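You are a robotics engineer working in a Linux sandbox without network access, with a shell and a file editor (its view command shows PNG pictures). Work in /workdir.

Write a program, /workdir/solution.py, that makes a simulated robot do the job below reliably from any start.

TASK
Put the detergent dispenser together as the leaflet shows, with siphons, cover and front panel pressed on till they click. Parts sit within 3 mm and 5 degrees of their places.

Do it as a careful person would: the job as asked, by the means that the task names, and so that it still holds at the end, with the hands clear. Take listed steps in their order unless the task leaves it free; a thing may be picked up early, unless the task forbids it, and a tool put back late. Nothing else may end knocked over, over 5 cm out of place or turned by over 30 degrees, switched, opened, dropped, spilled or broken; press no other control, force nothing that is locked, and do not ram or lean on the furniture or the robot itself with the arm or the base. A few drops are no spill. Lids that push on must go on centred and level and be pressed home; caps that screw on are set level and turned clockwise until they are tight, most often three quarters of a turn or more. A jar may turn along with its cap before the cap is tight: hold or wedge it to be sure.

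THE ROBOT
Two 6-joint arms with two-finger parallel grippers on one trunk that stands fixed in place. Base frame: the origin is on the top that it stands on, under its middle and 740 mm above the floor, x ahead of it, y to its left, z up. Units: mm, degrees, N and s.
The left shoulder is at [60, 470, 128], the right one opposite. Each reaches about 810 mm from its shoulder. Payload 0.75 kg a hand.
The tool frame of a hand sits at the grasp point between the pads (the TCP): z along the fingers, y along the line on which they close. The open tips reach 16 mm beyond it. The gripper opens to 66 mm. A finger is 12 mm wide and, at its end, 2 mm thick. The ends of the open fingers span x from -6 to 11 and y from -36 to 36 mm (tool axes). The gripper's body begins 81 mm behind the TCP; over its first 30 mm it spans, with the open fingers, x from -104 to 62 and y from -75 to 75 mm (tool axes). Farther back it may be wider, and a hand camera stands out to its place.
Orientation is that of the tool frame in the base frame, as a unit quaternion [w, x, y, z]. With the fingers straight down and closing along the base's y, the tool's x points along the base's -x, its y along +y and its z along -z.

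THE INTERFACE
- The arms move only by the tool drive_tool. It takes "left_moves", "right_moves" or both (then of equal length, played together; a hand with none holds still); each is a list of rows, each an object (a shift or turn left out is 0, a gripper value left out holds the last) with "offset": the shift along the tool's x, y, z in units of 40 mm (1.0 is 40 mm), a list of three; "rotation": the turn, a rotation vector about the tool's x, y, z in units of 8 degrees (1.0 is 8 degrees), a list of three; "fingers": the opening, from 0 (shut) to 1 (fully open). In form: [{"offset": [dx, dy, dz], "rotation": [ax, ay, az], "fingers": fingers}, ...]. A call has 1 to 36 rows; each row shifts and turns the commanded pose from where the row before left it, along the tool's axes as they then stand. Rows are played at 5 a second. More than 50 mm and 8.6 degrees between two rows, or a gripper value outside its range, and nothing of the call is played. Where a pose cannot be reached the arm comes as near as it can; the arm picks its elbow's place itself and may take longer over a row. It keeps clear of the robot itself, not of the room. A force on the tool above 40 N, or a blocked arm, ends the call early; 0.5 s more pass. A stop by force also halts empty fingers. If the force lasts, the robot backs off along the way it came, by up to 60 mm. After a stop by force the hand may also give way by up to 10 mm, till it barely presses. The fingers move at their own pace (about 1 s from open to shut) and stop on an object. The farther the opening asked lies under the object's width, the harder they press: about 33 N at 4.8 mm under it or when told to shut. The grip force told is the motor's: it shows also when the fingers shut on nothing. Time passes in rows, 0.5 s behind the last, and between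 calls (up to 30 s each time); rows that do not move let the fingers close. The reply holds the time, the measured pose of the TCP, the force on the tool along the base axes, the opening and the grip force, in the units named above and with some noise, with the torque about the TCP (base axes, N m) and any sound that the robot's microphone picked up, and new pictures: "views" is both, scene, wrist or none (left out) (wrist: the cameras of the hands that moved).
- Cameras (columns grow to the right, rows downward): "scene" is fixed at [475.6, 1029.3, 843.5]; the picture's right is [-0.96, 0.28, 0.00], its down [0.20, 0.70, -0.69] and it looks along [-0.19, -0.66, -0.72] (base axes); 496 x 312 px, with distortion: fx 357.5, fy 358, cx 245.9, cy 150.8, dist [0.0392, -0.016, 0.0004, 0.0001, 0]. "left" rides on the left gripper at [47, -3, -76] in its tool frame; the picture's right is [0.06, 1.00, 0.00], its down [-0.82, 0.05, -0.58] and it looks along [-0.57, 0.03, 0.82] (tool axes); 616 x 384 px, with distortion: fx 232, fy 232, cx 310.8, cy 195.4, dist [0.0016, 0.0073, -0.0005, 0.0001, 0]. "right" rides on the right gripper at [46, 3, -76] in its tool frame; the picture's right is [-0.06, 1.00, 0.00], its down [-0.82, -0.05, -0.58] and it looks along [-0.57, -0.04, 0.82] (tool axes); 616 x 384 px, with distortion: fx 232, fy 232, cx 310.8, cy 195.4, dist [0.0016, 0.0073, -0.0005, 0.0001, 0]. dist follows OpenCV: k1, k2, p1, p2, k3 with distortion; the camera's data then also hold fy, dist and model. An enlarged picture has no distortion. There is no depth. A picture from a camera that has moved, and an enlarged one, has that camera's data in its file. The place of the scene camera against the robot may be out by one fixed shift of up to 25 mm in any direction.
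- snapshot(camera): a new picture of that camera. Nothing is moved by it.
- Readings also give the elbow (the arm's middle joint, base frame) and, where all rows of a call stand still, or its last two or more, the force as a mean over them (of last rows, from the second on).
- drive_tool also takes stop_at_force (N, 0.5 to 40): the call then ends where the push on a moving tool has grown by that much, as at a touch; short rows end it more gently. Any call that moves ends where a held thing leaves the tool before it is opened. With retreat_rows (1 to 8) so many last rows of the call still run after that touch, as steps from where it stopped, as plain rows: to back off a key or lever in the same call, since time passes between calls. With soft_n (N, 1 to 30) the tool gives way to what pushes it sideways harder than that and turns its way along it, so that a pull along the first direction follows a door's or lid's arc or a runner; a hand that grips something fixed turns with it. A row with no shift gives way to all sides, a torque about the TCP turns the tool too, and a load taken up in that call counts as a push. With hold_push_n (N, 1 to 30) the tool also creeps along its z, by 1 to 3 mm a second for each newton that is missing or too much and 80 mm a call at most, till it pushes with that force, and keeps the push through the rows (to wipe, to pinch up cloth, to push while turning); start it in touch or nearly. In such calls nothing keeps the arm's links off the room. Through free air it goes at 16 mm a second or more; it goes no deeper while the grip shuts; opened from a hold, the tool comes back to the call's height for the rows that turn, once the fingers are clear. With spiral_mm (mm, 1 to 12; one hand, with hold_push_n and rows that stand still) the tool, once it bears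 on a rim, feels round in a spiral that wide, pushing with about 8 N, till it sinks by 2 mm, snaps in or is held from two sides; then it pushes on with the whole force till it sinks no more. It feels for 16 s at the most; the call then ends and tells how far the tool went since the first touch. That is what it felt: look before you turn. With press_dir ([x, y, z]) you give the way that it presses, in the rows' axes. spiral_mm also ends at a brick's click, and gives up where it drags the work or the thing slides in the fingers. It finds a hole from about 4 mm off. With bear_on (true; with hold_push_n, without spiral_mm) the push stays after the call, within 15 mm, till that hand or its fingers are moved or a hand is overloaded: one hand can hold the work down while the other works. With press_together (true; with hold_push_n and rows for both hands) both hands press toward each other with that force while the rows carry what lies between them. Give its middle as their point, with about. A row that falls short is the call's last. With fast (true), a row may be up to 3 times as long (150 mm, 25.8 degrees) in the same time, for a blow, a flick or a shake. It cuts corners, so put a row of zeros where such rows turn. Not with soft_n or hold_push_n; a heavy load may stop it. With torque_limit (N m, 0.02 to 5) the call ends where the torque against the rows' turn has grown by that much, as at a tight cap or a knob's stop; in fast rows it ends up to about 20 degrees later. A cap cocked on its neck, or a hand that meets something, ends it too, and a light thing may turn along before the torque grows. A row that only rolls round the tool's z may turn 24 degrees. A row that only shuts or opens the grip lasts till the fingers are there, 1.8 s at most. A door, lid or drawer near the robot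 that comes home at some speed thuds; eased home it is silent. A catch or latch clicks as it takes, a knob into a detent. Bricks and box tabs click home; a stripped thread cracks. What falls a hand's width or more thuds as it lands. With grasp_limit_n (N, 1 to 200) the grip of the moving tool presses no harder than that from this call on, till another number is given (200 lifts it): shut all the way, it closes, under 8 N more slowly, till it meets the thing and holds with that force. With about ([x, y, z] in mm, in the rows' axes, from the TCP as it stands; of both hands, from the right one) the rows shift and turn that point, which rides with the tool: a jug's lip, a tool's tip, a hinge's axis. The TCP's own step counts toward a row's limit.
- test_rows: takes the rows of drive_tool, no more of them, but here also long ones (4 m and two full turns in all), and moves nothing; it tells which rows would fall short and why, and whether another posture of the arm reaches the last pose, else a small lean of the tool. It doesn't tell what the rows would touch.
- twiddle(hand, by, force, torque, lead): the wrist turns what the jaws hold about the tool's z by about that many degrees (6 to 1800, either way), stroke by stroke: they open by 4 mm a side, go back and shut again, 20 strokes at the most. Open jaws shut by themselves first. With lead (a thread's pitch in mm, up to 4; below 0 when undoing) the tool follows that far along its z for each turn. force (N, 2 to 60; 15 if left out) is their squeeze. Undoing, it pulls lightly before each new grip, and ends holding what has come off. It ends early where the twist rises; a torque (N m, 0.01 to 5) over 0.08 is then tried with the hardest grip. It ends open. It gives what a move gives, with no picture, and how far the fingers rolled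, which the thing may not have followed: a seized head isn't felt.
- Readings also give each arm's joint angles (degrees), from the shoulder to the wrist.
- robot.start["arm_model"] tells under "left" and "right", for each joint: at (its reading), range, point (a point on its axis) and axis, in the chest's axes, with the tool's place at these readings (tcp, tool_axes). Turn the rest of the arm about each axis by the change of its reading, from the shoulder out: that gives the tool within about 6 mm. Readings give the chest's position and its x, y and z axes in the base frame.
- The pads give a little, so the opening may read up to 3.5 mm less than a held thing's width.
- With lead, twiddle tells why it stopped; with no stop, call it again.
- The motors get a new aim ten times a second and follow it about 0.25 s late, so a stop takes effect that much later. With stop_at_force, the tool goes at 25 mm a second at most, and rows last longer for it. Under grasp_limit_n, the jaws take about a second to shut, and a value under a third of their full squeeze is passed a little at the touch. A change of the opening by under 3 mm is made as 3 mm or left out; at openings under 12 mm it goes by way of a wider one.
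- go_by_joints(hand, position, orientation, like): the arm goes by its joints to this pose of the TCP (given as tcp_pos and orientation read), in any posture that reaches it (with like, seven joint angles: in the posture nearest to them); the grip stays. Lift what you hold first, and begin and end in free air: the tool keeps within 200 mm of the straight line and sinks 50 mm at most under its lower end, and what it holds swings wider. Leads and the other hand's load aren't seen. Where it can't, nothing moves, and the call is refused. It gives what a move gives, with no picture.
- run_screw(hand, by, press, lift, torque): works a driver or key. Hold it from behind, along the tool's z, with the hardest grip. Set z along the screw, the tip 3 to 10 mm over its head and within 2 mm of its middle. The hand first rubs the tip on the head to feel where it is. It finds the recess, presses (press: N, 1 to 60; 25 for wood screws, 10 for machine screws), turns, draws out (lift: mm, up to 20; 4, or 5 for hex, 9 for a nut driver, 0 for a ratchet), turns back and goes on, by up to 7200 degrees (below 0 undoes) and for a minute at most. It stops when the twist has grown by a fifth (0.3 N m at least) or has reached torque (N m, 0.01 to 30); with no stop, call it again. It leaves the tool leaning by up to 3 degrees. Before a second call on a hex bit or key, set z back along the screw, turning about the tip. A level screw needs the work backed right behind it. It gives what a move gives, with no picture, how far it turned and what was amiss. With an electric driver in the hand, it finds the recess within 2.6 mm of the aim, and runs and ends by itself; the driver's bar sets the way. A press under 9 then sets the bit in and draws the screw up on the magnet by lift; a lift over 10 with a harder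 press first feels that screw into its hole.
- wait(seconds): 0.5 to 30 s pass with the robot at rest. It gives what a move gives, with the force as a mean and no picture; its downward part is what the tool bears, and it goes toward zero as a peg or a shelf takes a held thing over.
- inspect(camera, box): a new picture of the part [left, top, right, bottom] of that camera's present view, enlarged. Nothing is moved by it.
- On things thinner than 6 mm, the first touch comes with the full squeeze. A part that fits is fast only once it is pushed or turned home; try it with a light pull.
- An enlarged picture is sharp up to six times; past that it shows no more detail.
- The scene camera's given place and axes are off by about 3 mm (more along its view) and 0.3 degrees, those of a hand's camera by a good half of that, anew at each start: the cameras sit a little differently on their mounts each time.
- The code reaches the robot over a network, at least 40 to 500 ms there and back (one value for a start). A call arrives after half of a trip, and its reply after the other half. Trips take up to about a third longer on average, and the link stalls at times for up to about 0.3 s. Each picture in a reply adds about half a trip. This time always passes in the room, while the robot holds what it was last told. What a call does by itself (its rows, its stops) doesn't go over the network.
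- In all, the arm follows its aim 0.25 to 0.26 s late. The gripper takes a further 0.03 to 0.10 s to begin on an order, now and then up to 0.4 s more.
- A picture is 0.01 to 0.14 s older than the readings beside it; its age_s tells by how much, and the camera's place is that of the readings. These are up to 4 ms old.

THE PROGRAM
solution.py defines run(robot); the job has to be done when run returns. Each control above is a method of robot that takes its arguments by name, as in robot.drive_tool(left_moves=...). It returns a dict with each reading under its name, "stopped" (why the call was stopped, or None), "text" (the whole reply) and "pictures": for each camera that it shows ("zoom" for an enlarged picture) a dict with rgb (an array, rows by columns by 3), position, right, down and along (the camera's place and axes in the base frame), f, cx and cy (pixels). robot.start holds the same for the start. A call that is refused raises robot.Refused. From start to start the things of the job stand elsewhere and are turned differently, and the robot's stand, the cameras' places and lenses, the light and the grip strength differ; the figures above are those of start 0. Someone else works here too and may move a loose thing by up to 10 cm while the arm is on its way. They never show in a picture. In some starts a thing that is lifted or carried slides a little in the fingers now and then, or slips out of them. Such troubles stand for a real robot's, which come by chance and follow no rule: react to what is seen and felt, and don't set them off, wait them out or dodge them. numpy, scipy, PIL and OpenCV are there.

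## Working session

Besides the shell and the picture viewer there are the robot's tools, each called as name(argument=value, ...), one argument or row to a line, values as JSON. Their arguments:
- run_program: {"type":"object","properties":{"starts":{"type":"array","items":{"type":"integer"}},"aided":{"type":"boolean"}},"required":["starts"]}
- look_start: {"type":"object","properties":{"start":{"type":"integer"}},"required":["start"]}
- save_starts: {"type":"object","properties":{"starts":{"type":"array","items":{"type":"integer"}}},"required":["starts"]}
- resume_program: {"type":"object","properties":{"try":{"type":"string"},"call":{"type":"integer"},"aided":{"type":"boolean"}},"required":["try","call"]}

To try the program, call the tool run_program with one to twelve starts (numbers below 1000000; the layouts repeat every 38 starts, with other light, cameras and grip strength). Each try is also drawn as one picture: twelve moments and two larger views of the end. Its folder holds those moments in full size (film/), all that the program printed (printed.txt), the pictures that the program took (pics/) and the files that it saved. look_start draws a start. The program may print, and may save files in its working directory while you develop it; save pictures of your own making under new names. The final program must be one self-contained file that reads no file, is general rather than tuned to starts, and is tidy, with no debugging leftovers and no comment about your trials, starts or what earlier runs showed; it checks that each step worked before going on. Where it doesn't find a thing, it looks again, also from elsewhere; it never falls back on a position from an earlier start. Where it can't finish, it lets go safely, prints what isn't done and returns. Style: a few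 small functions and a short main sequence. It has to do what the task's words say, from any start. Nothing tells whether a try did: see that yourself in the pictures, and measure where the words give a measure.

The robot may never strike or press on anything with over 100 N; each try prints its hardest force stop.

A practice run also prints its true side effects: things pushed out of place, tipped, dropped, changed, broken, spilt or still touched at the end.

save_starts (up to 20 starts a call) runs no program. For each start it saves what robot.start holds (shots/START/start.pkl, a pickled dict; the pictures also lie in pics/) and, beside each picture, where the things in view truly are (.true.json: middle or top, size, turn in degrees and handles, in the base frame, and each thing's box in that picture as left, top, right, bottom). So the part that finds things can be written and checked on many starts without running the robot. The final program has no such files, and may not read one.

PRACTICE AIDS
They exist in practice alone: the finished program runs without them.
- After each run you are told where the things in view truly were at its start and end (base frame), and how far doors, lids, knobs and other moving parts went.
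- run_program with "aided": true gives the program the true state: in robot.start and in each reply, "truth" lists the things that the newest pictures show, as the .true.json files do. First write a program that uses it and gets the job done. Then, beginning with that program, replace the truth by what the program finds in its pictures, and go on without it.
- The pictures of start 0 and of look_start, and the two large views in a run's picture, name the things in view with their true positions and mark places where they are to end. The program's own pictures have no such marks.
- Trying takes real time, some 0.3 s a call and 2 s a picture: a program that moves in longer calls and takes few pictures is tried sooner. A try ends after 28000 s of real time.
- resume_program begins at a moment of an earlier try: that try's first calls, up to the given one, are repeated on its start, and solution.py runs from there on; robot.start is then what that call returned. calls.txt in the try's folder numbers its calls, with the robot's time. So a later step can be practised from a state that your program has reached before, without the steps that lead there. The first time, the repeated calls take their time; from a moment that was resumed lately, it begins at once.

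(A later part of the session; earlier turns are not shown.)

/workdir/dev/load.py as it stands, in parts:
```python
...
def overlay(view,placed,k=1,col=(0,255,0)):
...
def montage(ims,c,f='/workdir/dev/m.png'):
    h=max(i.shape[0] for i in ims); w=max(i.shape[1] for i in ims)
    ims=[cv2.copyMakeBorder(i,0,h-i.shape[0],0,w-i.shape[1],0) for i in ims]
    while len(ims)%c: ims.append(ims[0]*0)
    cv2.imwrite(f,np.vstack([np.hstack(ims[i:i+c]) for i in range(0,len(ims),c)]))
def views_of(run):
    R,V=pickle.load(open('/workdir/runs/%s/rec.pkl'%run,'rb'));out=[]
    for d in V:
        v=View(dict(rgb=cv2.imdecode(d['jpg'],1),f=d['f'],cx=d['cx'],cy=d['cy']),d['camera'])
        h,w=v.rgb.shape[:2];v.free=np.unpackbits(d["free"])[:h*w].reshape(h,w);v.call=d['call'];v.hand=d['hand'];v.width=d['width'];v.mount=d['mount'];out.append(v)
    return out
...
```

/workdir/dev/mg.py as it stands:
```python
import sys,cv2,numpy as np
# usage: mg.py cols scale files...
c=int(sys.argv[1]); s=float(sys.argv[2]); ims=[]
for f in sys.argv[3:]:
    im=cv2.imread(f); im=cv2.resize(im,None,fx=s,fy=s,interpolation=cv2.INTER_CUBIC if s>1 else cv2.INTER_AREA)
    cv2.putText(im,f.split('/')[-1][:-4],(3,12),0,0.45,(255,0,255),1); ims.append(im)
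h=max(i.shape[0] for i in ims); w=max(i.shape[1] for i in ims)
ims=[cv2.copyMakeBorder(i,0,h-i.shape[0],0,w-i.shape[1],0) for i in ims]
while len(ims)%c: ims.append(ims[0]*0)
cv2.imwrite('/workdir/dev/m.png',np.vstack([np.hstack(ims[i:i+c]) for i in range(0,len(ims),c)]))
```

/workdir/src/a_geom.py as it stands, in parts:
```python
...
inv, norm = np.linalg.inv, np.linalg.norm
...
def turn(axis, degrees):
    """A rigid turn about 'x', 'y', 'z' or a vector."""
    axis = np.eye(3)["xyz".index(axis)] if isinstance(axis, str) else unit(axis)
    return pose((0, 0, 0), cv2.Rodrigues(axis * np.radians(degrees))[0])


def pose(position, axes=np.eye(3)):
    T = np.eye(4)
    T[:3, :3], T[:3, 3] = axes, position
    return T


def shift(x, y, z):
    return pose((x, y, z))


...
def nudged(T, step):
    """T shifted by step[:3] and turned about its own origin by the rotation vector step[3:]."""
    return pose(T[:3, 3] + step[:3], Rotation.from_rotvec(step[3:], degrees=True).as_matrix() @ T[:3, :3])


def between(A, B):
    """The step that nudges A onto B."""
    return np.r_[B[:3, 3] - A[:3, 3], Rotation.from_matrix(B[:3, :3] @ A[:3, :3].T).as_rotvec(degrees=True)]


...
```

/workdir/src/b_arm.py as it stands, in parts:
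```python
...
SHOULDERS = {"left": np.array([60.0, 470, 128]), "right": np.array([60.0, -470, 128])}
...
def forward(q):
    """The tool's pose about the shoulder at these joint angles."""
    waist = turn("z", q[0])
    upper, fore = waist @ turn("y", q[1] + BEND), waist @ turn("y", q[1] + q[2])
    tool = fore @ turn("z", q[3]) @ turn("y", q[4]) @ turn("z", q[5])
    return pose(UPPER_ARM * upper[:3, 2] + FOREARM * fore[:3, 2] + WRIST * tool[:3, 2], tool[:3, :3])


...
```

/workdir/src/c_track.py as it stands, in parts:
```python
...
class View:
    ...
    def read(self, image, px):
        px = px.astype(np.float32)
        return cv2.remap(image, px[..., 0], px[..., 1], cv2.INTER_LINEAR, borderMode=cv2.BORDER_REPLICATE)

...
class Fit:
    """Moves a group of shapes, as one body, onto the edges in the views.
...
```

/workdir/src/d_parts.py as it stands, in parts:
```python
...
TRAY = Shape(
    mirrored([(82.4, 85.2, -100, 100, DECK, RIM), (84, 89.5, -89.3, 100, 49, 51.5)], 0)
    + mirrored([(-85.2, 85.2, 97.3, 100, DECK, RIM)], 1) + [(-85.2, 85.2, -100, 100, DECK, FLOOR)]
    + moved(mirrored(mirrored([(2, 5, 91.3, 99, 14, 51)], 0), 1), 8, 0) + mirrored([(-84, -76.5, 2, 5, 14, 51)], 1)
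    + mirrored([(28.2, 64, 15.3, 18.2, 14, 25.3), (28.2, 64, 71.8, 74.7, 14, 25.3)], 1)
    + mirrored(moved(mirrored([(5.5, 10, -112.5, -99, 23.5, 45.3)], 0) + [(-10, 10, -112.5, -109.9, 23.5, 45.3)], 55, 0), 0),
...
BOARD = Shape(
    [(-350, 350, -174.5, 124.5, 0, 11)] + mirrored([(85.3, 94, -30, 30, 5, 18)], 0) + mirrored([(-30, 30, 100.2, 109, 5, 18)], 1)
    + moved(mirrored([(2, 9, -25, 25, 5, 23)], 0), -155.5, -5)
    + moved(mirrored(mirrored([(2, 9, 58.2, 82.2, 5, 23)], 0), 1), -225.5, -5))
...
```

run_program(
  starts=[1,2,24,27,34,31,10,13],
  aided=true,
)

```text
start 1: the program ran to its end; ended at 110 s after 43 calls; force stops 0; side effects: none; picture: runs/017_start1/film.png
truly, at the start (base frame, mm): long divider middle [466.0, 362.0, 28.0], turned 135.0 degrees; liquid baffle middle [465.0, 331.0, 38.0], turned -45.0 degrees; softener insert middle [283.0, 42.0, 31.0], turned -135.0 degrees; bleach insert middle [197.0, 98.0, 31.0], turned -40.0 degrees; softener siphon middle [185.0, 204.0, 19.0], turned 158.0 degrees; bleach siphon middle [129.0, 132.0, 19.0], turned -147.0 degrees; insert cover middle [148.0, 14.0, 24.0], turned -135.0 degrees; front panel middle [625.0, 469.0, 22.0], turned 136.0 degrees; detergent dispenser middle [356.0, 224.0, 37.0], turned -135.0 degrees; grey work board middle [343.0, 237.0, 12.0], turned -135.0 degrees
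truly, at the end (base frame, mm): long divider middle [466.0, 362.0, 28.0], turned 135.0 degrees; liquid baffle middle [465.0, 331.0, 38.0], turned -45.0 degrees; softener insert middle [283.0, 42.0, 31.0], turned -135.0 degrees; bleach insert middle [197.0, 98.0, 31.0], turned -40.0 degrees; softener siphon middle [185.0, 204.0, 19.0], turned 158.0 degrees; bleach siphon middle [129.0, 132.0, 19.0], turned -147.0 degrees; insert cover middle [148.0, 14.0, 24.0], turned -135.0 degrees; front panel middle [625.0, 469.0, 22.0], turned 136.0 degrees; detergent dispenser middle [356.0, 224.0, 37.0], turned -135.0 degrees; grey work board middle [343.0, 237.0, 12.0], turned -135.0 degrees; yellow t-shirt middle [-162.0, -115.0, 26.0], its own corners (two of the hem, then the upper outer ends) [[-155.0, -133.0, 1.0], [-138.0, -68.0, 1.0], [-127.0, -27.0, 5.0], [-166.0, -214.0, 1.0]], the middle of its top edge [-81.0, -34.0, 1.0], 24% lying open; dispenser leaflet middle [546.0, 53.0, 133.0], turned -133.0 degrees

start 2: the program ran to its end; ended at 62 s after 26 calls; force stops 0; side effects: none; picture: runs/017_start2/film.png
truly, at the start (base frame, mm): long divider middle [447.0, 301.0, 19.0], turned 136.0 degrees; liquid baffle middle [467.0, 332.0, 38.0], turned -45.0 degrees; softener insert middle [301.0, 17.0, 31.0], turned -45.0 degrees; bleach insert middle [193.0, 101.0, 31.0], turned 172.0 degrees; softener siphon middle [173.0, 194.0, 29.0], turned -135.0 degrees; bleach siphon middle [131.0, 152.0, 29.0], turned -135.0 degrees; insert cover middle [148.0, 14.0, 24.0], turned -135.0 degrees; front panel middle [564.0, 420.0, 25.0], turned 32.0 degrees; detergent dispenser middle [356.0, 224.0, 37.0], turned -135.0 degrees; grey work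 board middle [343.0, 237.0, 12.0], turned -135.0 degrees; dispenser leaflet middle [560.0, 54.0, 133.0], turned -134.0 degrees
truly, at the end (base frame, mm): long divider middle [447.0, 301.0, 19.0], turned 136.0 degrees; liquid baffle middle [467.0, 332.0, 38.0], turned -45.0 degrees; softener insert middle [301.0, 17.0, 31.0], turned -45.0 degrees; bleach insert middle [193.0, 101.0, 31.0], turned 172.0 degrees; softener siphon middle [173.0, 194.0, 29.0], turned -135.0 degrees; bleach siphon middle [131.0, 152.0, 29.0], turned -135.0 degrees; insert cover middle [148.0, 14.0, 24.0], turned -135.0 degrees; front panel middle [564.0, 420.0, 25.0], turned 32.0 degrees; detergent dispenser middle [356.0, 224.0, 37.0], turned -135.0 degrees; grey work board middle [343.0, 237.0, 12.0], turned -135.0 degrees; dispenser leaflet middle [560.0, 54.0, 133.0], turned -134.0 degrees

start 24: the program ran to its end; ended at 116 s after 50 calls; force stops 0; side effects: none; picture: runs/017_start24/film.png
truly, at the start (base frame, mm): long divider middle [413.0, 331.0, 19.0], turned 138.0 degrees; liquid baffle middle [467.0, 332.0, 38.0], turned -45.0 degrees; softener insert middle [305.0, 64.0, 31.0], turned 163.0 degrees; bleach insert middle [190.0, 95.0, 31.0], turned -59.0 degrees; softener siphon middle [166.0, 183.0, 19.0], turned 49.0 degrees; bleach siphon middle [119.0, 167.0, 19.0], turned 115.0 degrees; insert cover middle [148.0, 14.0, 24.0], turned -135.0 degrees; front panel middle [582.0, 464.0, 25.0], turned 144.0 degrees; detergent dispenser middle [356.0, 224.0, 37.0], turned -135.0 degrees; grey work board middle [343.0, 237.0, 12.0], turned -135.0 degrees
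truly, at the end (base frame, mm): long divider middle [413.0, 331.0, 19.0], turned 138.0 degrees; liquid baffle middle [467.0, 332.0, 38.0], turned -45.0 degrees; softener insert middle [305.0, 64.0, 31.0], turned 163.0 degrees; bleach insert middle [190.0, 95.0, 31.0], turned -59.0 degrees; softener siphon middle [166.0, 183.0, 19.0], turned 49.0 degrees; bleach siphon middle [119.0, 167.0, 19.0], turned 115.0 degrees; insert cover middle [148.0, 14.0, 24.0], turned -135.0 degrees; front panel middle [582.0, 464.0, 25.0], turned 144.0 degrees; grey work board middle [343.0, 237.0, 12.0], turned -135.0 degrees; detergent dispenser middle [356.0, 224.0, 37.0], turned -135.0 degrees

start 27: the program ran to its end; ended at 42 s after 24 calls; force stops 0; side effects: none; picture: runs/017_start27/film.png
truly, at the start (base frame, mm): long divider middle [405.0, 324.0, 29.0], turned 135.0 degrees; liquid baffle middle [467.0, 332.0, 38.0], turned -45.0 degrees; softener insert middle [342.0, 56.0, 31.0], turned 136.0 degrees; bleach insert middle [192.0, 115.0, 31.0], turned -167.0 degrees; softener siphon middle [173.0, 194.0, 29.0], turned -135.0 degrees; bleach siphon middle [131.0, 152.0, 29.0], turned -135.0 degrees; insert cover middle [148.0, 14.0, 24.0], turned -135.0 degrees; front panel middle [598.0, 475.0, 25.0], turned -40.0 degrees; detergent dispenser middle [356.0, 224.0, 37.0], turned -135.0 degrees; grey work board middle [343.0, 237.0, 12.0], turned -135.0 degrees; dispenser leaflet middle [592.0, 79.0, 133.0], turned -134.0 degrees
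truly, at the end (base frame, mm): long divider middle [405.0, 324.0, 29.0], turned 135.0 degrees; liquid baffle middle [467.0, 332.0, 38.0], turned -45.0 degrees; softener insert middle [342.0, 56.0, 31.0], turned 136.0 degrees; bleach insert middle [192.0, 115.0, 31.0], turned -167.0 degrees; softener siphon middle [173.0, 194.0, 29.0], turned -135.0 degrees; bleach siphon middle [131.0, 152.0, 29.0], turned -135.0 degrees; insert cover middle [148.0, 14.0, 24.0], turned -135.0 degrees; front panel middle [598.0, 475.0, 25.0], turned -40.0 degrees; detergent dispenser middle [356.0, 224.0, 37.0], turned -135.0 degrees; grey work board middle [343.0, 237.0, 12.0], turned -135.0 degrees; dispenser leaflet middle [592.0, 79.0, 133.0], turned -134.0 degrees

start 34: the program ran to its end; ended at 100 s after 35 calls; force stops 0; side effects: none; picture: runs/017_start34/film.png
truly, at the start (base frame, mm): long divider middle [457.0, 392.0, 19.0], turned -8.0 degrees; liquid baffle middle [467.0, 332.0, 38.0], turned -45.0 degrees; softener insert middle [283.0, 42.0, 31.0], turned -135.0 degrees; bleach insert middle [243.0, 121.0, 31.0], turned 144.0 degrees; softener siphon middle [179.0, 213.0, 19.0], turned -91.0 degrees; bleach siphon middle [112.0, 156.0, 19.0], turned -4.0 degrees; insert cover middle [148.0, 14.0, 24.0], turned -135.0 degrees; front panel middle [568.0, 434.0, 47.0], turned 135.0 degrees; detergent dispenser middle [356.0, 224.0, 37.0], turned -135.0 degrees; grey work board middle [343.0, 237.0, 12.0], turned -135.0 degrees
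truly, at the end (base frame, mm): long divider middle [457.0, 392.0, 19.0], turned -8.0 degrees; liquid baffle middle [467.0, 332.0, 38.0], turned -45.0 degrees; softener insert middle [283.0, 42.0, 31.0], turned -135.0 degrees; bleach insert middle [243.0, 121.0, 31.0], turned 144.0 degrees; softener siphon middle [179.0, 213.0, 19.0], turned -91.0 degrees; bleach siphon middle [112.0, 156.0, 19.0], turned -4.0 degrees; insert cover middle [148.0, 14.0, 24.0], turned -135.0 degrees; front panel middle [568.0, 434.0, 47.0], turned 135.0 degrees; grey work board middle [343.0, 237.0, 12.0], turned -135.0 degrees; detergent dispenser middle [356.0, 224.0, 37.0], turned -135.0 degrees; dispenser leaflet middle [549.0, 67.0, 133.0], turned -135.0 degrees

start 31: the program ran to its end; ended at 80 s after 35 calls; force stops 0; side effects: none; picture: runs/017_start31/film.png
truly, at the start (base frame, mm): long divider middle [516.0, 382.0, 35.0], turned -45.0 degrees; liquid baffle middle [467.0, 332.0, 38.0], turned -45.0 degrees; softener insert middle [310.0, 42.0, 31.0], turned 104.0 degrees; bleach insert middle [231.0, 124.0, 31.0], turned 155.0 degrees; softener siphon middle [154.0, 181.0, 19.0], turned -54.0 degrees; bleach siphon middle [139.0, 141.0, 19.0], turned -17.0 degrees; insert cover middle [148.0, 14.0, 24.0], turned -135.0 degrees; front panel middle [616.0, 469.0, 24.0], turned -71.0 degrees; detergent dispenser middle [356.0, 224.0, 37.0], turned -135.0 degrees; grey work board middle [343.0, 237.0, 12.0], turned -135.0 degrees; dispenser leaflet middle [538.0, 33.0, 133.0], turned -133.0 degrees
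truly, at the end (base frame, mm): long divider middle [516.0, 382.0, 35.0], turned -45.0 degrees; liquid baffle middle [467.0, 332.0, 38.0], turned -45.0 degrees; softener insert middle [310.0, 42.0, 31.0], turned 104.0 degrees; bleach insert middle [231.0, 124.0, 31.0], turned 155.0 degrees; softener siphon middle [154.0, 181.0, 19.0], turned -54.0 degrees; bleach siphon middle [139.0, 141.0, 19.0], turned -17.0 degrees; insert cover middle [148.0, 14.0, 24.0], turned -135.0 degrees; front panel middle [616.0, 469.0, 24.0], turned -71.0 degrees; grey work board middle [343.0, 237.0, 12.0], turned -135.0 degrees; detergent dispenser middle [356.0, 224.0, 37.0], turned -135.0 degrees; dispenser leaflet middle [538.0, 33.0, 133.0], turned -133.0 degrees

start 10: the program ran to its end; ended at 47 s after 26 calls; force stops 0; side effects: none; picture: runs/017_start10/film.png
truly, at the start (base frame, mm): long divider middle [520.0, 316.0, 21.0], turned -51.0 degrees; liquid baffle middle [465.0, 331.0, 38.0], turned -45.0 degrees; softener insert middle [283.0, 42.0, 31.0], turned -135.0 degrees; bleach insert middle [195.0, 110.0, 31.0], turned -159.0 degrees; softener siphon middle [173.0, 194.0, 29.0], turned -135.0 degrees; bleach siphon middle [131.0, 152.0, 29.0], turned -135.0 degrees; insert cover middle [148.0, 14.0, 24.0], turned -135.0 degrees; front panel middle [596.0, 471.0, 25.0], turned 39.0 degrees; detergent dispenser middle [356.0, 224.0, 37.0], turned -135.0 degrees; grey work board middle [343.0, 237.0, 12.0], turned -135.0 degrees
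truly, at the end (base frame, mm): long divider middle [520.0, 316.0, 21.0], turned -51.0 degrees; liquid baffle middle [465.0, 331.0, 38.0], turned -45.0 degrees; softener insert middle [283.0, 42.0, 31.0], turned -135.0 degrees; bleach insert middle [195.0, 110.0, 31.0], turned -159.0 degrees; softener siphon middle [173.0, 194.0, 29.0], turned -135.0 degrees; bleach siphon middle [131.0, 152.0, 29.0], turned -135.0 degrees; insert cover middle [148.0, 14.0, 24.0], turned -135.0 degrees; front panel middle [596.0, 471.0, 25.0], turned 39.0 degrees; detergent dispenser middle [356.0, 224.0, 37.0], turned -135.0 degrees; grey work board middle [343.0, 237.0, 12.0], turned -135.0 degrees

start 13: the program ran to its end; ended at 42 s after 18 calls; force stops 0; side effects: none; picture: runs/017_start13/film.png
truly, at the start (base frame, mm): long divider middle [435.0, 393.0, 28.0], turned 135.0 degrees; liquid baffle middle [430.0, 366.0, 38.0], turned -45.0 degrees; softener insert middle [238.0, 64.0, 31.0], turned 174.0 degrees; bleach insert middle [184.0, 141.0, 31.0], turned -135.0 degrees; softener siphon middle [138.0, 230.0, 29.0], turned -135.0 degrees; bleach siphon middle [95.0, 187.0, 29.0], turned -135.0 degrees; insert cover middle [113.0, 49.0, 24.0], turned -135.0 degrees; front panel middle [533.0, 469.0, 47.0], turned 135.0 degrees; detergent dispenser middle [321.0, 259.0, 37.0], turned -135.0 degrees; grey work board middle [308.0, 272.0, 12.0], turned -135.0 degrees
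truly, at the end (base frame, mm): long divider middle [435.0, 393.0, 28.0], turned 135.0 degrees; liquid baffle middle [430.0, 366.0, 38.0], turned -45.0 degrees; softener insert middle [238.0, 64.0, 31.0], turned 174.0 degrees; bleach insert middle [184.0, 141.0, 31.0], turned -135.0 degrees; softener siphon middle [138.0, 230.0, 29.0], turned -135.0 degrees; bleach siphon middle [95.0, 187.0, 29.0], turned -135.0 degrees; insert cover middle [113.0, 49.0, 24.0], turned -135.0 degrees; front panel middle [533.0, 469.0, 47.0], turned 135.0 degrees; detergent dispenser middle [321.0, 259.0, 37.0], turned -135.0 degrees; grey work board middle [308.0, 272.0, 12.0], turned -135.0 degrees; dispenser leaflet middle [526.0, 106.0, 133.0], turned -137.0 degrees
```

```bash
cd /workdir; for s in 1 2 24 27 34 31 10 13; do echo == $s; grep -E "cand (long|front|liq)|FOUND (long|front|liq|.*siphon)|--|PLAN (long|front)|TROUBLE|Error" runs/017_start$s/log.txt | cut -c11-215 | sed 's/  */ /g;s/array//;s/long divider/div/;s/front panel/pan/;s/liquid baffle/baf/' ; done
```

```text
== 1
 cand div 4 0.02 [302.8 -5.2 69.9] [-89.5 14. 91.4] | -0.02 [254.9 -14.5 66.9] [89.8 3.8 88.6] | -0.07 [301.7 10.2 96.4] [-90.8 -17.4 91.4]
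 cand pan 5 -0.17 [327.3 -9.5 52.6] [-90. 0.3 93.2] | -0.19 [255.8 -3.8 35.2] [-90. -0. -89.3] | -0.19 [327.2 -4. 53.1] [-90. 0.2 93.5]
 cand div 10 0.70 [-196.8 -26.5 15.9] [90.1 0.3 59.9] | 0.69 [-196.7 -26.6 15.9] [90.1 0.3 59.5] | 0.57 [-198.1 -26.5 22.7] [90. 0.7 96.7]
 cand baf 5 0.55 [-154.2 -14.6 41.1] [ 79.5 39.1 -16.5] | 0.52 [-153.8 -11.5 26.1] [ 87.2 12.7 -13.2] | 0.47 [-152.5 1.8 20.4] [ 94.6 -18.5 -13.6]
 cand pan 2 0.18 [-182.6 -26.2 12.8] [-90. -1. -14.4] | 0.16 [-197.5 -26. 15.3] [89.9 1.1 14.6]
FOUND div [-196.8 -26.5 15.9] [90.1 0.3 59.9] mid [-176. -26.4 28. ] truth (([-175.4, -26.4, 28. ]), 135.0, 61, [9.0, 46.0])
FOUND baf [-154.2 -14.6 41.1] [ 79.5 39.1 -16.5] mid [-158.8 2.9 61.2] truth (([-152.7, -5.2, 38. ]), -45.0, 7, [11.0, 65.0])
FOUND bleach siphon [230. -86.2 20.4] [-12.6 0. 90.8] mid [ 226.2 -103.3 20.2] truth (([ 225.6, -102.1, 19. ]), -147.0, 90, [8.0, 30.0])
FOUND softener siphon [ 152.1 -108.7 20.1] [-69.3 -0. 90. ] mid [ 135.8 -114.9 20.1] truth (([ 135.1, -113.4, 19. ]), 158.0, 89, [8.0, 30.0])
FOUND pan -- truth (([-363.5, 10.4, 22. ]), 136.0, 103, [0.0, 45.0])
TROUBLE the div lies where it can't be gripped
TROUBLE the baf lies where it can't be gripped
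== 2
 cand div 4 0.03 [302.6 0.1 86.5] [-90.9 -27.4 91.7] | -0.02 [303.3 -10.1 64.6] [-90.4 -10.9 91.2] | -0.05 [255.2 -10.1 64.6] [89.6 11.3 88.4]
 cand pan 5 -0.25 [327.4 -11.7 53.1] [-90. 1.1 92.4] | -0.25 [255.9 -6.6 41.8] [89.7 2. 85. ] | -0.27 [255.7 -11. 36.4] [-90.1 -0.4 -89.9]
 cand div 5 0.04 [-266.9 -37.9 82.6] [161.4 14.7 70. ] | 0.02 [-282.5 -22.9 51.7] [166.3 1.1 67.3] | 0.02 [-288.5 -13. 28.3] [167.8 -3.2 66.3]
 cand baf 1 0.50 [-155.6 -4.3 11.8] [90.1 -0.5 0.3]
 cand pan 5 0.55 [-294.4 -33.2 28. ] [166.7 -0.2 89.3] | 0.38 [-277.9 36.9 28.8] [-13.3 0.2 91.2] | 0.38 [-277.7 36.7 29.2] [-13.3 0. 91.1]
 cand div 5 0.54 [-95. 2.6 19.6] [-89.5 -0.1 88.4] | 0.54 [-94.9 2.6 19.4] [-89.5 -0.1 88.6] | 0.54 [-94.8 2.6 19.3] [-89.5 -0. 89. ]
FOUND div [-95. 2.6 19.6] [-89.5 -0.1 88.4] mid [-119. 2.4 20.2] truth (([-118.8, 3.3, 19. ]), 136.0, 90, [11.0, 26.0])
FOUND baf [-155.6 -4.3 11.8] [90.1 -0.5 0.3] mid [-155.5 -4.5 38.8] truth (([-154.9, -4.5, 38. ]), -45.0, 0, [11.0, 65.0])
FOUND bleach siphon [ 210.8 -115.6 15.3] [-9.8 0. 0.2] mid [ 210.8 -115.7 32.8] truth (([ 210. , -114.8, 29. ]), -135.0, 0, [11.0, 46.0])
FOUND softener siphon [ 150.1 -116.5 11.5] [-9.8 -0.2 0.3] mid [ 150. -116.6 29. ] truth (([ 150.6, -114.8, 29. ]), -135.0, 0, [11.0, 46.0])
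FOUND pan [-294.4 -33.2 28. ] [166.7 -0.2 89.3] mid [-286.1 1.8 27.1] truth (([-285.7, 1.9, 25. ]), 32.0, 90, [11.0, 40.0])
PLAN div grip 2 [-120.5 2.4 38.5] [ 0.5 1.6 179.9] to [-200. -161. 18.9] [180. 0. 90.] False q [-24. 21. 100. 3. 59. -67.] [ -3. 9. 118. 2. 53. 46.]
PLAN pan grip 26 [-230. -0.1 45.8] [-103.1 -36.3 179.7] to [-200. -136.1 11.4] [180. 0. 0.] False q [-20. 50. 54. 24. 105. 42.] [ 21. -4. 153. -84. 47. 142.]
== 24
 cand div 4 -0.01 [289.1 -12.3 67.5] [-89.9 0.1 102.3] | -0.03 [241.6 -12.4 58.7] [90. 0.1 78.4] | -0.03 [294. -11.8 56.1] [-84.6 13.6 111.3]
 cand pan 5 0.04 [324.4 -10.9 38.7] [-89.3 1.4 98.9] | 0.01 [253. -11.5 28.3] [90.8 -1.7 81.3] | -0.12 [326.3 -10.4 24.1] [ 90.7 -1.5 -98.4]
 cand div 3 0.16 [-337.3 -10.1 71.9] [103.3 26.4 96.7] | -0.01 [-338.6 -7.3 65.8] [100.8 10.4 94.5] | -0.04 [-292.6 -3.9 48.8] [-80.9 1.3 82.8]
 cand baf 6 0.54 [-155.3 5.1 50.4] [109.2 -55.8 -22.7] | 0.48 [-155. -5.7 18.2] [-90. -0. 1.9] | 0.47 [-146.9 -4.9 13.1] [ 90.2 -0.8 -12.3]
 cand pan 3 0.44 [-294.4 -10.4 27.9] [-80.7 -0.3 89.5] | 0.24 [-365.4 -22.2 27.5] [99.3 -0.2 89.2] | 0.08 [-364. -23.8 26.2] [98.7 -5.4 85.4]
 cand div 5 0.65 [-139.7 -44.7 20.7] [93.3 -3.6 89.3] | 0.65 [-139.8 -44.8 20.8] [93.3 -3.5 89.3] | 0.55 [-91.8 -42. 21.3] [-86.7 3.6 90.8]
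FOUND div [-139.7 -44.7 20.7] [93.3 -3.6 89.3] mid [-115.8 -43.4 21. ] truth (([-116., -42., 19.]), 138.0, 90, [5.0, 32.0])
FOUND baf [-155.3 5.1 50.4] [109.2 -55.8 -22.7] mid [-158.4 -17.7 64.4] truth (([-154.9, -4.5, 38. ]), -45.0, 0, [11.0, 65.0])
FOUND bleach siphon [ 191.4 -128.3 22.1] [72.5 -0. 90.3] mid [ 208. -133.6 22. ] truth (([ 207.9, -133.9, 19. ]), 115.0, 89, [8.0, 30.0])
FOUND softener siphon [ 164.7 -128.6 22.8] [-172.8 15.6 94.8] mid [ 162.9 -111.2 21.4] truth (([ 163.3, -112. , 19. ]), 49.0, 89, [8.0, 30.0])
FOUND pan [-294.4 -10.4 27.9] [-80.7 -0.3 89.5] mid [-329.9 -16.3 26.8] truth (([-329.5, -16.5, 25. ]), 144.0, 90, [11.0, 40.0])
TROUBLE the div lies where it can't be gripped
TROUBLE the softener siphon lies where it can't be gripped
PLAN pan grip 3 [-323.9 -70.9 45.5] [-170.7 -0.5 -179.7] to [-333.6 -50. 27. ] [90. 0. 90.] False q [ 3. 30. 82. 1. 68. 129.] [ -5. 37. 70. 0. 73. -50.]
== 27
 cand div 4 -0.03 [288.5 -12.2 68.4] [-90.1 -0.7 101.6] | -0.05 [240.8 -12.4 60.6] [89.8 0.9 79.4] | -0.15 [267. -11.1 40.2] [93.3 -5.5 58.6]
 cand pan 5 0.05 [324. -11. 39.] [-89.2 1.3 98.9] | 0.03 [252.6 -11.8 28.5] [91. -1.9 81.2] | -0.11 [254.8 -11.3 13.5] [-89.2 1.5 -81.4]
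 cand div 3 0.38 [-316. -10.2 17.1] [-84.6 0.7 84.9] | 0.35 [-314.8 -6.5 24.5] [-82.7 -9. 82.2] | 0.18 [-117.9 -8.8 100.8] [-160.5 -54.5 71.2]
 cand baf 5 0.49 [-154.3 5.3 48.2] [111.1 -58.3 -24.4] | 0.41 [-149.3 2.6 23.8] [ 93.5 -14.9 -12.1] | 0.27 [-154.7 -5.7 14.1] [-90. 0.1 0.5]
FOUND div [-316. -10.2 17.1] [-84.6 0.7 84.9] mid [-339.8 -12.5 19.2] truth (([-105.4, -42.7, 29. ]), 135.0, 56, [9.0, 49.0])
FOUND baf [-154.3 5.3 48.2] [111.1 -58.3 -24.4] mid [-157.1 -18.2 61.1] truth (([-154.9, -4.5, 38. ]), -45.0, 0, [11.0, 65.0])
FOUND bleach siphon [ 209.4 -115.5 15.9] [124.3 0.2 0.1] mid [ 209.4 -115.5 33.4] truth (([ 210. , -114.8, 29. ]), -135.0, 0, [11.0, 46.0])
FOUND softener siphon [ 149.8 -115.6 15.9] [75.2 0.5 -0.1] mid [ 149.8 -115.4 33.4] truth (([ 150.6, -114.8, 29. ]), -135.0, 0, [11.0, 46.0])
FOUND pan -- truth (([-348.6, -13. , 25. ]), -40.0, 90, [11.0, 40.0])
TROUBLE the div lies where it can't be gripped
== 34
 cand div 4 -0.03 [302.7 -5.7 69.4] [-89.5 13.7 91.4] | -0.05 [254.8 -8.8 65.7] [89.5 11.6 88.5] | -0.14 [301.7 9.2 95.4] [-90.7 -16.2 91.7]
 cand pan 5 -0.16 [327.5 -10. 52.7] [-90. 0.3 90.9] | -0.27 [255.9 -5.6 41.5] [89.7 2.3 84.4] | -0.28 [327.1 -10.1 54.4] [-90.1 0.2 93. ]
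 cand div 7 0.73 [-210.4 -69.1 20.5] [126.7 -0.2 89.2] | 0.73 [-210.4 -69.1 20.9] [126.7 -0.3 89.9] | 0.72 [-210.4 -69.1 19.3] [126.7 -0.3 86.5]
 cand baf 6 0.54 [-154.9 4.5 49.8] [109.5 -56. -23.1] | 0.47 [-154.6 -6.2 17.3] [-90. 0.1 1.9] | 0.46 [-147.5 -0.8 20.8] [ 92.3 -9.6 -13.8]
 cand pan 5 0.56 [-296.9 -6.5 13. ] [-89.8 -1. 0. ] | 0.56 [-297. -6. 12.5] [-89.9 -0.3 0. ] | 0.56 [-297. -6. 12.6] [-89.9 -0.3 0. ]
FOUND div [-210.4 -69.1 20.5] [126.7 -0.2 89.2] mid [-191.2 -54.8 20.8] truth (([-190.2, -54. , 19. ]), -8.0, 90, [11.0, 26.0])
FOUND baf [-154.9 4.5 49.8] [109.5 -56. -23.1] mid [-158.1 -18.5 63.7] truth (([-154.9, -4.5, 38. ]), -45.0, 0, [11.0, 65.0])
FOUND bleach siphon [ 232.3 -144.9 21.7] [-138.7 0.1 87. ] mid [ 220.7 -131.8 22.7] truth (([ 220.6, -131.1, 19. ]), -4.0, 90, [11.0, 27.0])
FOUND softener siphon [ 120.8 -136.9 20.9] [131.7 0.3 87. ] mid [ 133.9 -125.3 21.8] truth (([ 132.9, -124. , 19. ]), -91.0, 90, [11.0, 27.0])
FOUND pan [-296.9 -6.5 13. ] [-89.8 -1. 0. ] mid [-298.3 -5.9 49. ] truth (([-298.4, -5.2, 47. ]), 135.0, 0, [11.0, 83.0])
TROUBLE the div lies where it can't be gripped
PLAN pan grip 0 [-304.7 -5.3 82. ] [ 90.2 1. 180. ] to [ 0. -114. 11.4] [0. 0. 0.] True q [ -3. 35. 66. -2. 79. -139.] [-37. -9. 130. -3. 58. 97.]
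== 31
 cand div 4 -0.00 [287.9 -12.6 69.1] [-90.3 -0.6 100.9] | -0.02 [240.6 -12.4 60.7] [89.6 0.8 79. ] | -0.07 [272.6 -10.5 30.9] [93.9 -6.4 56.7]
 cand pan 5 -0.01 [252.1 -11.5 29.6] [90.6 -1.3 81.3] | -0.03 [325.2 -12.4 37.2] [-91.1 -2.3 101.2] | -0.10 [321.6 -13.6 30.2] [ 89.3 1.2 -95. ]
 cand div 6 0.58 [-225.2 -5.9 13.7] [-89.8 1.2 -0.7] | 0.58 [-225.2 -5.8 13.7] [90.2 -1.2 0.7] | 0.54 [-222.9 -13.8 33.4] [89.6 10.4 -3.2]
 cand baf 5 0.47 [-146.9 -1.1 20.6] [ 92.2 -9. -14.1] | 0.20 [-158.1 -8.8 34.1] [-90.6 -2.4 2.4] | 0.06 [-155.1 -5.9 16.4] [90.1 -0.5 -0.6]
FOUND div [-225.2 -5.9 13.7] [-89.8 1.2 -0.7] mid [-224.9 -6.4 37.7] truth (([-224.9, -5.2, 35. ]), -45.0, 0, [11.0, 59.0])
FOUND baf [-146.9 -1.1 20.6] [ 92.2 -9. -14.1] mid [-153.3 -5.5 46.5] truth (([-154.9, -4.5, 38. ]), -45.0, 0, [11.0, 65.0])
FOUND bleach siphon [228.5 -98.8 24. ] [-79.4 0.1 87.8] mid [ 211.3 -102. 24.7] truth (([ 212.1, -101.4, 19. ]), -17.0, 90, [11.0, 27.0])
FOUND softener siphon [ 155.9 -121.3 22. ] [98.6 -0.1 91.6] mid [ 173.2 -118.7 21.5] truth (([ 173.2, -119. , 19. ]), -54.0, 90, [11.0, 27.0])
FOUND pan -- truth (([-357.1, 4. , 24. ]), -71.0, 83, [0.0, 49.0])
PLAN div grip 1 [-224.5 -24.9 60.3] [-89.8 1.2 179.3] to [ 8. 0. 15.4] [-90. 0. 0.] True q [-11. 22. 94. 3. 62. 35.] [-43. 10. 111. 3. 58. 4.]
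== 10
 cand div 2 -0.00 [254.9 9.6 69.3] [90.1 -1.4 73.8] | -0.09 [265.9 7.4 44.1] [102.1 -26.3 64.3]
 cand pan 5 0.02 [337.4 11.9 55.6] [-89.4 2.2 101.3] | -0.02 [266.5 11.6 42.2] [90.7 -2.3 78.9] | -0.14 [340. 12.5 41. ] [ 90.6 -2.1 -100.9]
 cand div 5 0.74 [-230. 11.2 21.8] [84.5 4.1 86.6] | 0.74 [-230. 11.2 22.4] [84.5 4.2 86.9] | 0.68 [-182.3 6.7 23.9] [-95.5 -4.1 90.4]
 cand baf 5 0.42 [-169.6 -40.5 12.7] [90.1 0.3 -9.5] | 0.42 [-170.9 -37.7 23.1] [ 93. -15.4 -10.6] | 0.39 [-174.2 -30.9 39.7] [-81.5 40.1 12.7]
FOUND div [-230. 11.2 21.8] [84.5 4.1 86.6] mid [-206.1 9. 23.2] truth (([-181. , 44.3, 21. ]), -51.0, 84, [3.0, 38.0])
FOUND baf [-169.6 -40.5 12.7] [90.1 0.3 -9.5] mid [-174. -40.3 39.3] truth (([-152.7, -5.2, 38. ]), -45.0, 6, [11.0, 65.0])
FOUND bleach siphon [224.7 -90.6 26. ] [160.7 2.5 -3.2] mid [223.6 -91.2 43.5] truth (([ 210. , -114.8, 29. ]), -135.0, 0, [11.0, 46.0])
FOUND softener siphon [165.1 -91.2 27.9] [-12.7 -2.9 3.3] mid [164. -92. 45.3] truth (([ 150.6, -114.8, 29. ]), -135.0, 0, [11.0, 46.0])
FOUND pan -- truth (([-344.4, -11.6, 25. ]), 39.0, 90, [11.0, 40.0])
PLAN div grip 2 [-205.1 10.2 41.5] [ 174.7 3.4 -175.9] to [-200. -161. 18.9] [180. 0. 90.] False q [-18. 36. 73. 1. 78. 130.] [ -6. 14. 110. 1. 57. 47.]
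== 13
 cand div 5 -0.03 [302.8 -5.1 69.3] [-89.4 13.8 91.5] | -0.14 [301.6 10.3 95.5] [-90.8 -17. 91.8] | -0.26 [272.5 -8.5 74. ] [86.3 14.5 82.2]
 cand pan 5 -0.17 [327.7 -4. 50.6] [-90. 0.3 90.4] | -0.28 [327.3 -9.2 52.2] [-90. 0.2 93.5] | -0.29 [256. -5.1 41.1] [89.9 1.4 84.2]
 cand div 10 0.67 [-196.7 -20.3 16.5] [89.9 -0.1 59.3] | 0.63 [-196.8 -20.3 16. ] [90. -0.2 59. ] | 0.61 [-196.8 -20.3 16.3] [90. -0.1 58.7]
 cand baf 6 0.55 [-156.8 -14.5 31.5] [-92.6 -29. 5. ] | 0.47 [-154.9 6.5 47.5] [ 97.6 -59.4 -8.6] | 0.40 [-153. -5.1 22. ] [89.1 9.5 -3.8]
 cand pan 5 0.56 [-298.2 -5.5 12.6] [-89.9 -0.3 -0.2] | 0.56 [-298. -5.8 13.1] [-89.8 -0.6 -0.3] | 0.44 [-313.7 -5.4 12.3] [90.1 0.2 0.1]
FOUND div [-196.7 -20.3 16.5] [89.9 -0.1 59.3] mid [-176.1 -20.4 28.8] truth (([-175.4, -20.8, 28. ]), 135.0, 60, [10.0, 46.0])
FOUND baf [-156.8 -14.5 31.5] [-92.6 -29. 5. ] mid [-158.5 -1.4 55.1] truth (([-152.7, -5.2, 38. ]), -45.0, 7, [11.0, 65.0])
FOUND bleach siphon [ 211.3 -115.3 15.2] [77.1 -0.1 -0. ] mid [ 211.3 -115.3 32.7] truth (([ 210.7, -115.5, 29. ]), -135.0, 0, [11.0, 46.0])
FOUND softener siphon [ 150.9 -116.1 12. ] [50.3 -0.4 -0.2] mid [ 150.8 -116.2 29.5] truth (([ 149.9, -115.5, 29. ]), -135.0, 0, [11.0, 46.0])
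FOUND pan [-298.2 -5.5 12.6] [-89.9 -0.3 -0.2] mid [-299.4 -5.3 48.6] truth (([-298.4, -5.2, 47. ]), 135.0, 0, [11.0, 83.0])
TROUBLE the div lies where it can't be gripped
PLAN pan grip 1 [-305.7 -5.2 81.7] [-89.9 -0.3 179.8] to [ 0. -114. 11.4] [0. 0. 0.] True q [-0. 27. 80. 1. 73. 43.] [-37. -19. 140. 1. 59. -83.]
```

```bash
cd /workdir; grep -E "locate" runs/017_start10/log.txt runs/017_start1/log.txt | cut -c1-120 | head -24; ls runs/017_start10/*.jpg; python3 dev/mg.py 3 0.8 runs/017_start10/v*locate* runs/017_start10/v*search* runs/017_start27/v*search* runs/017_start31/v*search*
```

```text
runs/017_start10/log.txt:   2   5s locate l  m0.57 n551 [ -7.  -10.9   1.6   1.4  -1.   -0.2]
runs/017_start10/log.txt:   4   9s locate l FAILED m0.20 n696 [0. 0. 0. 0. 0. 0.]
runs/017_start10/log.txt:  15  31s locate l FAILED m0.20 n582 [0. 0. 0. 0. 0. 0.]
runs/017_start10/log.txt:  21  44s locate l FAILED m0.14 n454 [0. 0. 0. 0. 0. 0.]
runs/017_start10/log.txt:  25  54s locate l FAILED m0.25 n669 [0. 0. 0. 0. 0. 0.]
runs/017_start1/log.txt:   2   4s locate l  m0.63 n537 [19.5  0.3  0.8 -0.   2.8  0.3]
runs/017_start1/log.txt:   5  15s locate l  m0.68 n628 [ 2.6  2.  -3.1 -0.3  0.7  0. ]
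runs/017_start1/log.txt:  15  40s locate l  m0.56 n585 [-1.3 -5.4  3.9  0.7  0.7  0.2]
runs/017_start1/log.txt:  21  52s locate l  m0.68 n581 [ 1.   1.1 -1.2 -0.4  0.1 -0. ]
runs/017_start1/log.txt:  24  60s locate l  m0.65 n760 [ 0.2 -3.4  0.3  0.1  0.3  0.2]
runs/017_start1/log.txt:  30  76s locate l  m0.51 n460 [-0.1  1.8 -0.9 -0.5  0.2  0.1]
runs/017_start1/log.txt:  34  90s locate l  m0.85 n199 [ 0.3  0.1  0.2 -0.   0.   0.1]
runs/017_start1/log.txt:  38  99s locate l  m0.71 n687 [-1.7  0.1  1.   0.3 -0.2 -0.1]
runs/017_start1/log.txt:  42 109s locate l  m0.57 n457 [ 2.1 -0.5  0.8  0.1  0.   0.1]
runs/017_start10/v0002_locate_0.jpg
runs/017_start10/v0004_locate_0.jpg
runs/017_start10/v0015_locate_0.jpg
runs/017_start10/v0021_locate_0.jpg
runs/017_start10/v0025_locate_0.jpg
runs/017_start10/v0026_search_0.jpg
runs/017_start10/v0026_search_1.jpg
runs/017_start10/v0026_search_2.jpg
runs/017_start10/v0026_search_3.jpg
```

View /workdir/dev/m.png

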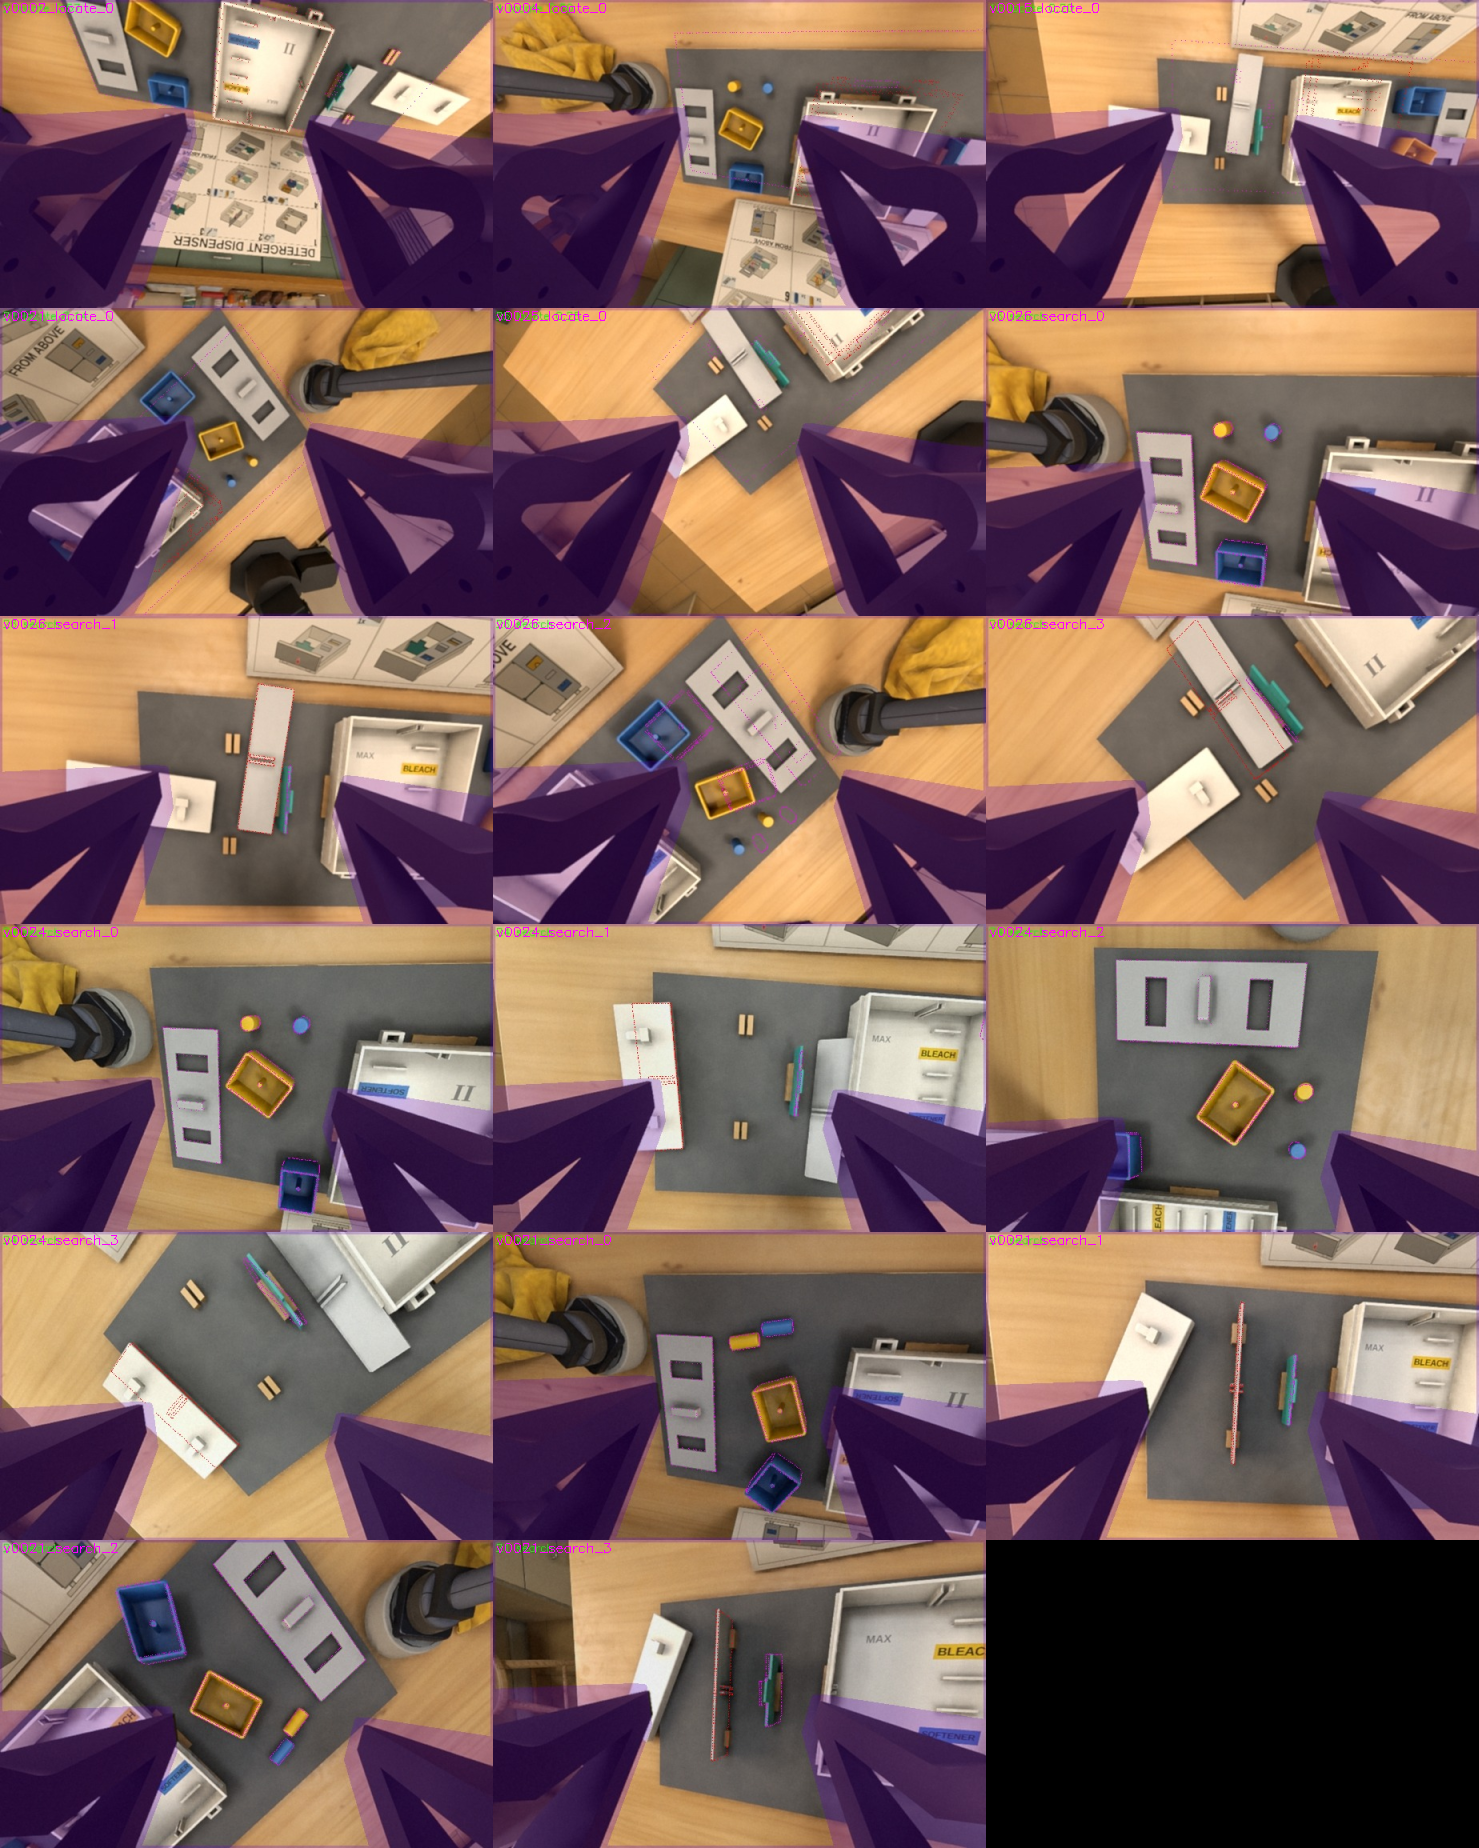

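```bash
cd /workdir; cat > dev/t13.py <<'E'
exec(open('/workdir/dev/load.py').read())
run=sys.argv[1]
R,_=pickle.load(open('/workdir/runs/%s/rec.pkl'%run,'rb'));V=[v for v in views_of(run) if v.f<240]
mv=[m for m in R if m[0]=='move'];ims=[]
qs=[];cams=[];covs=[]
for v in V:
    q=[m for m in mv if m[1]<=v.call][-1][4];best=None
    for it in range(2):
        cam=v.camera
        sp=np.diag([15,15,8,3,3,3.])
        f=Fit([v],[(TRAY,inv(cam)),(BOARD,inv(cam))],cam,sp if it==0 else sp/4,[],300)
        v.camera=cam@inv(f.pose)@cam
        print(v.call,'m%.2f n%d'%(f.match,f.seen),between(cam,v.camera).round(1),q.round(0),f.doubt.round(2))
    ims.append(overlay(v,[(TRAY,np.eye(4)),(BOARD,np.eye(4))]));qs.append(q);cams.append(v.camera);covs.append(f.covariance)
from scipy.optimize import least_squares
base0=inv(pose((343,237,0))@turn('z',-135)@shift(0,25,0))@pose(SHOULDERS['left'])
def res(x): return np.r_[np.concatenate([between(nudged(base0,x[:6])@forward(q+x[6:])@V[0].mount,c)*[1,1,1,4,4,4] for q,c in zip(qs,cams)]),x/[12,12,2,.2,.2,2,.5,1,1,3,3,3]]
r=least_squares(res,np.zeros(12));print(r.x.round(2));print(res(r.x)[:-12].reshape(-1,6).round(1))
montage(ims[:2],2)
E
python3 dev/t13.py 017_start10
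```

```text
2 m0.57 n551 [-0.  -0.3 -0.1  0.   0.  -0. ] [-45. -14.  86.   0.  98.   0.] [0.76 1.43 0.7  0.22 0.09 0.1 ]
2 m0.57 n551 [ 0. -0. -0.  0.  0.  0.] [-45. -14.  86.   0.  98.   0.] [0.74 1.25 0.62 0.19 0.08 0.1 ]
4 m0.65 n671 [  1.3 -11.7   0.3  -2.    2.8  -0.4] [-55.  -7.  87. -15. 108.  -2.] [1.1  1.09 0.49 0.17 0.16 0.06]
4 m0.65 n671 [ 0.1 -0.  -0.   0.   0.  -0. ] [-55.  -7.  87. -15. 108.  -2.] [1.04 1.02 0.47 0.16 0.15 0.06]
15 m0.60 n557 [ 8.7 42.  -1.1 -1.  -2.4 -0.5] [  -5.   16.   55.  -17.   95. -136.] [0.74 1.97 0.62 0.26 0.1  0.07]
15 m0.60 n557 [ 1.   0.4  0.1 -0.   0.1  0. ] [  -5.   16.   55.  -17.   95. -136.] [0.68 1.67 0.61 0.22 0.1  0.07]
21 m0.69 n548 [ 22.4 -14.   -4.1  -3.6   0.7  -0.7] [ -57.    5.   72.  -22.   93. -145.] [1.74 1.79 0.44 0.24 0.23 0.09]
21 m0.69 n548 [ 0.3  0.  -0.   0.   0.  -0. ] [ -57.    5.   72.  -22.   93. -145.] [1.51 1.54 0.44 0.21 0.2  0.09]
25 m0.57 n683 [-0.7 48.5 -0.7 -2.9 -1.9 -0.5] [  7.  16.  55. -23. 106. -81.] [1.41 1.73 0.73 0.24 0.2  0.08]
25 m0.57 n683 [ 0.1  0.7  0.1 -0.1  0.  -0. ] [  7.  16.  55. -23. 106. -81.] [1.25 1.51 0.57 0.21 0.18 0.08]
[ 2.71 -2.35  1.06  0.06  0.2  -0.29 -0.02 -0.05 -0.18  0.17 -0.99 -8.28]
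[[-1.6 -2.1 -0.6  0.   0.1  0.3]
 [-1.8 -0.8 -0.3 -0.  -0.7  0.2]
 [-0.9 -0.4  0.5  0.8 -0.1  0.3]
 [ 4.   2.9  0.2 -1.   0.5  0.2]
 [ 0.3  0.4  0.5 -0.4  0.3 -0.1]]
```

```bash
cd /workdir; cat > dev/t14.py <<'E'
exec(open('/workdir/dev/load.py').read())
ims=[]
for s in (1,24,34,31):
    V=views_of('017_start%d'%s)
    for v in [v for v in V if v.f>700][-4:]:
        h,w=v.rgb.shape[:2];ims.append(v.rgb[h//2-110:h//2+110,w//2-150:w//2+150,::-1].copy())
montage(ims,4)
E
python3 dev/t14.py
```

```text
(no output)
```

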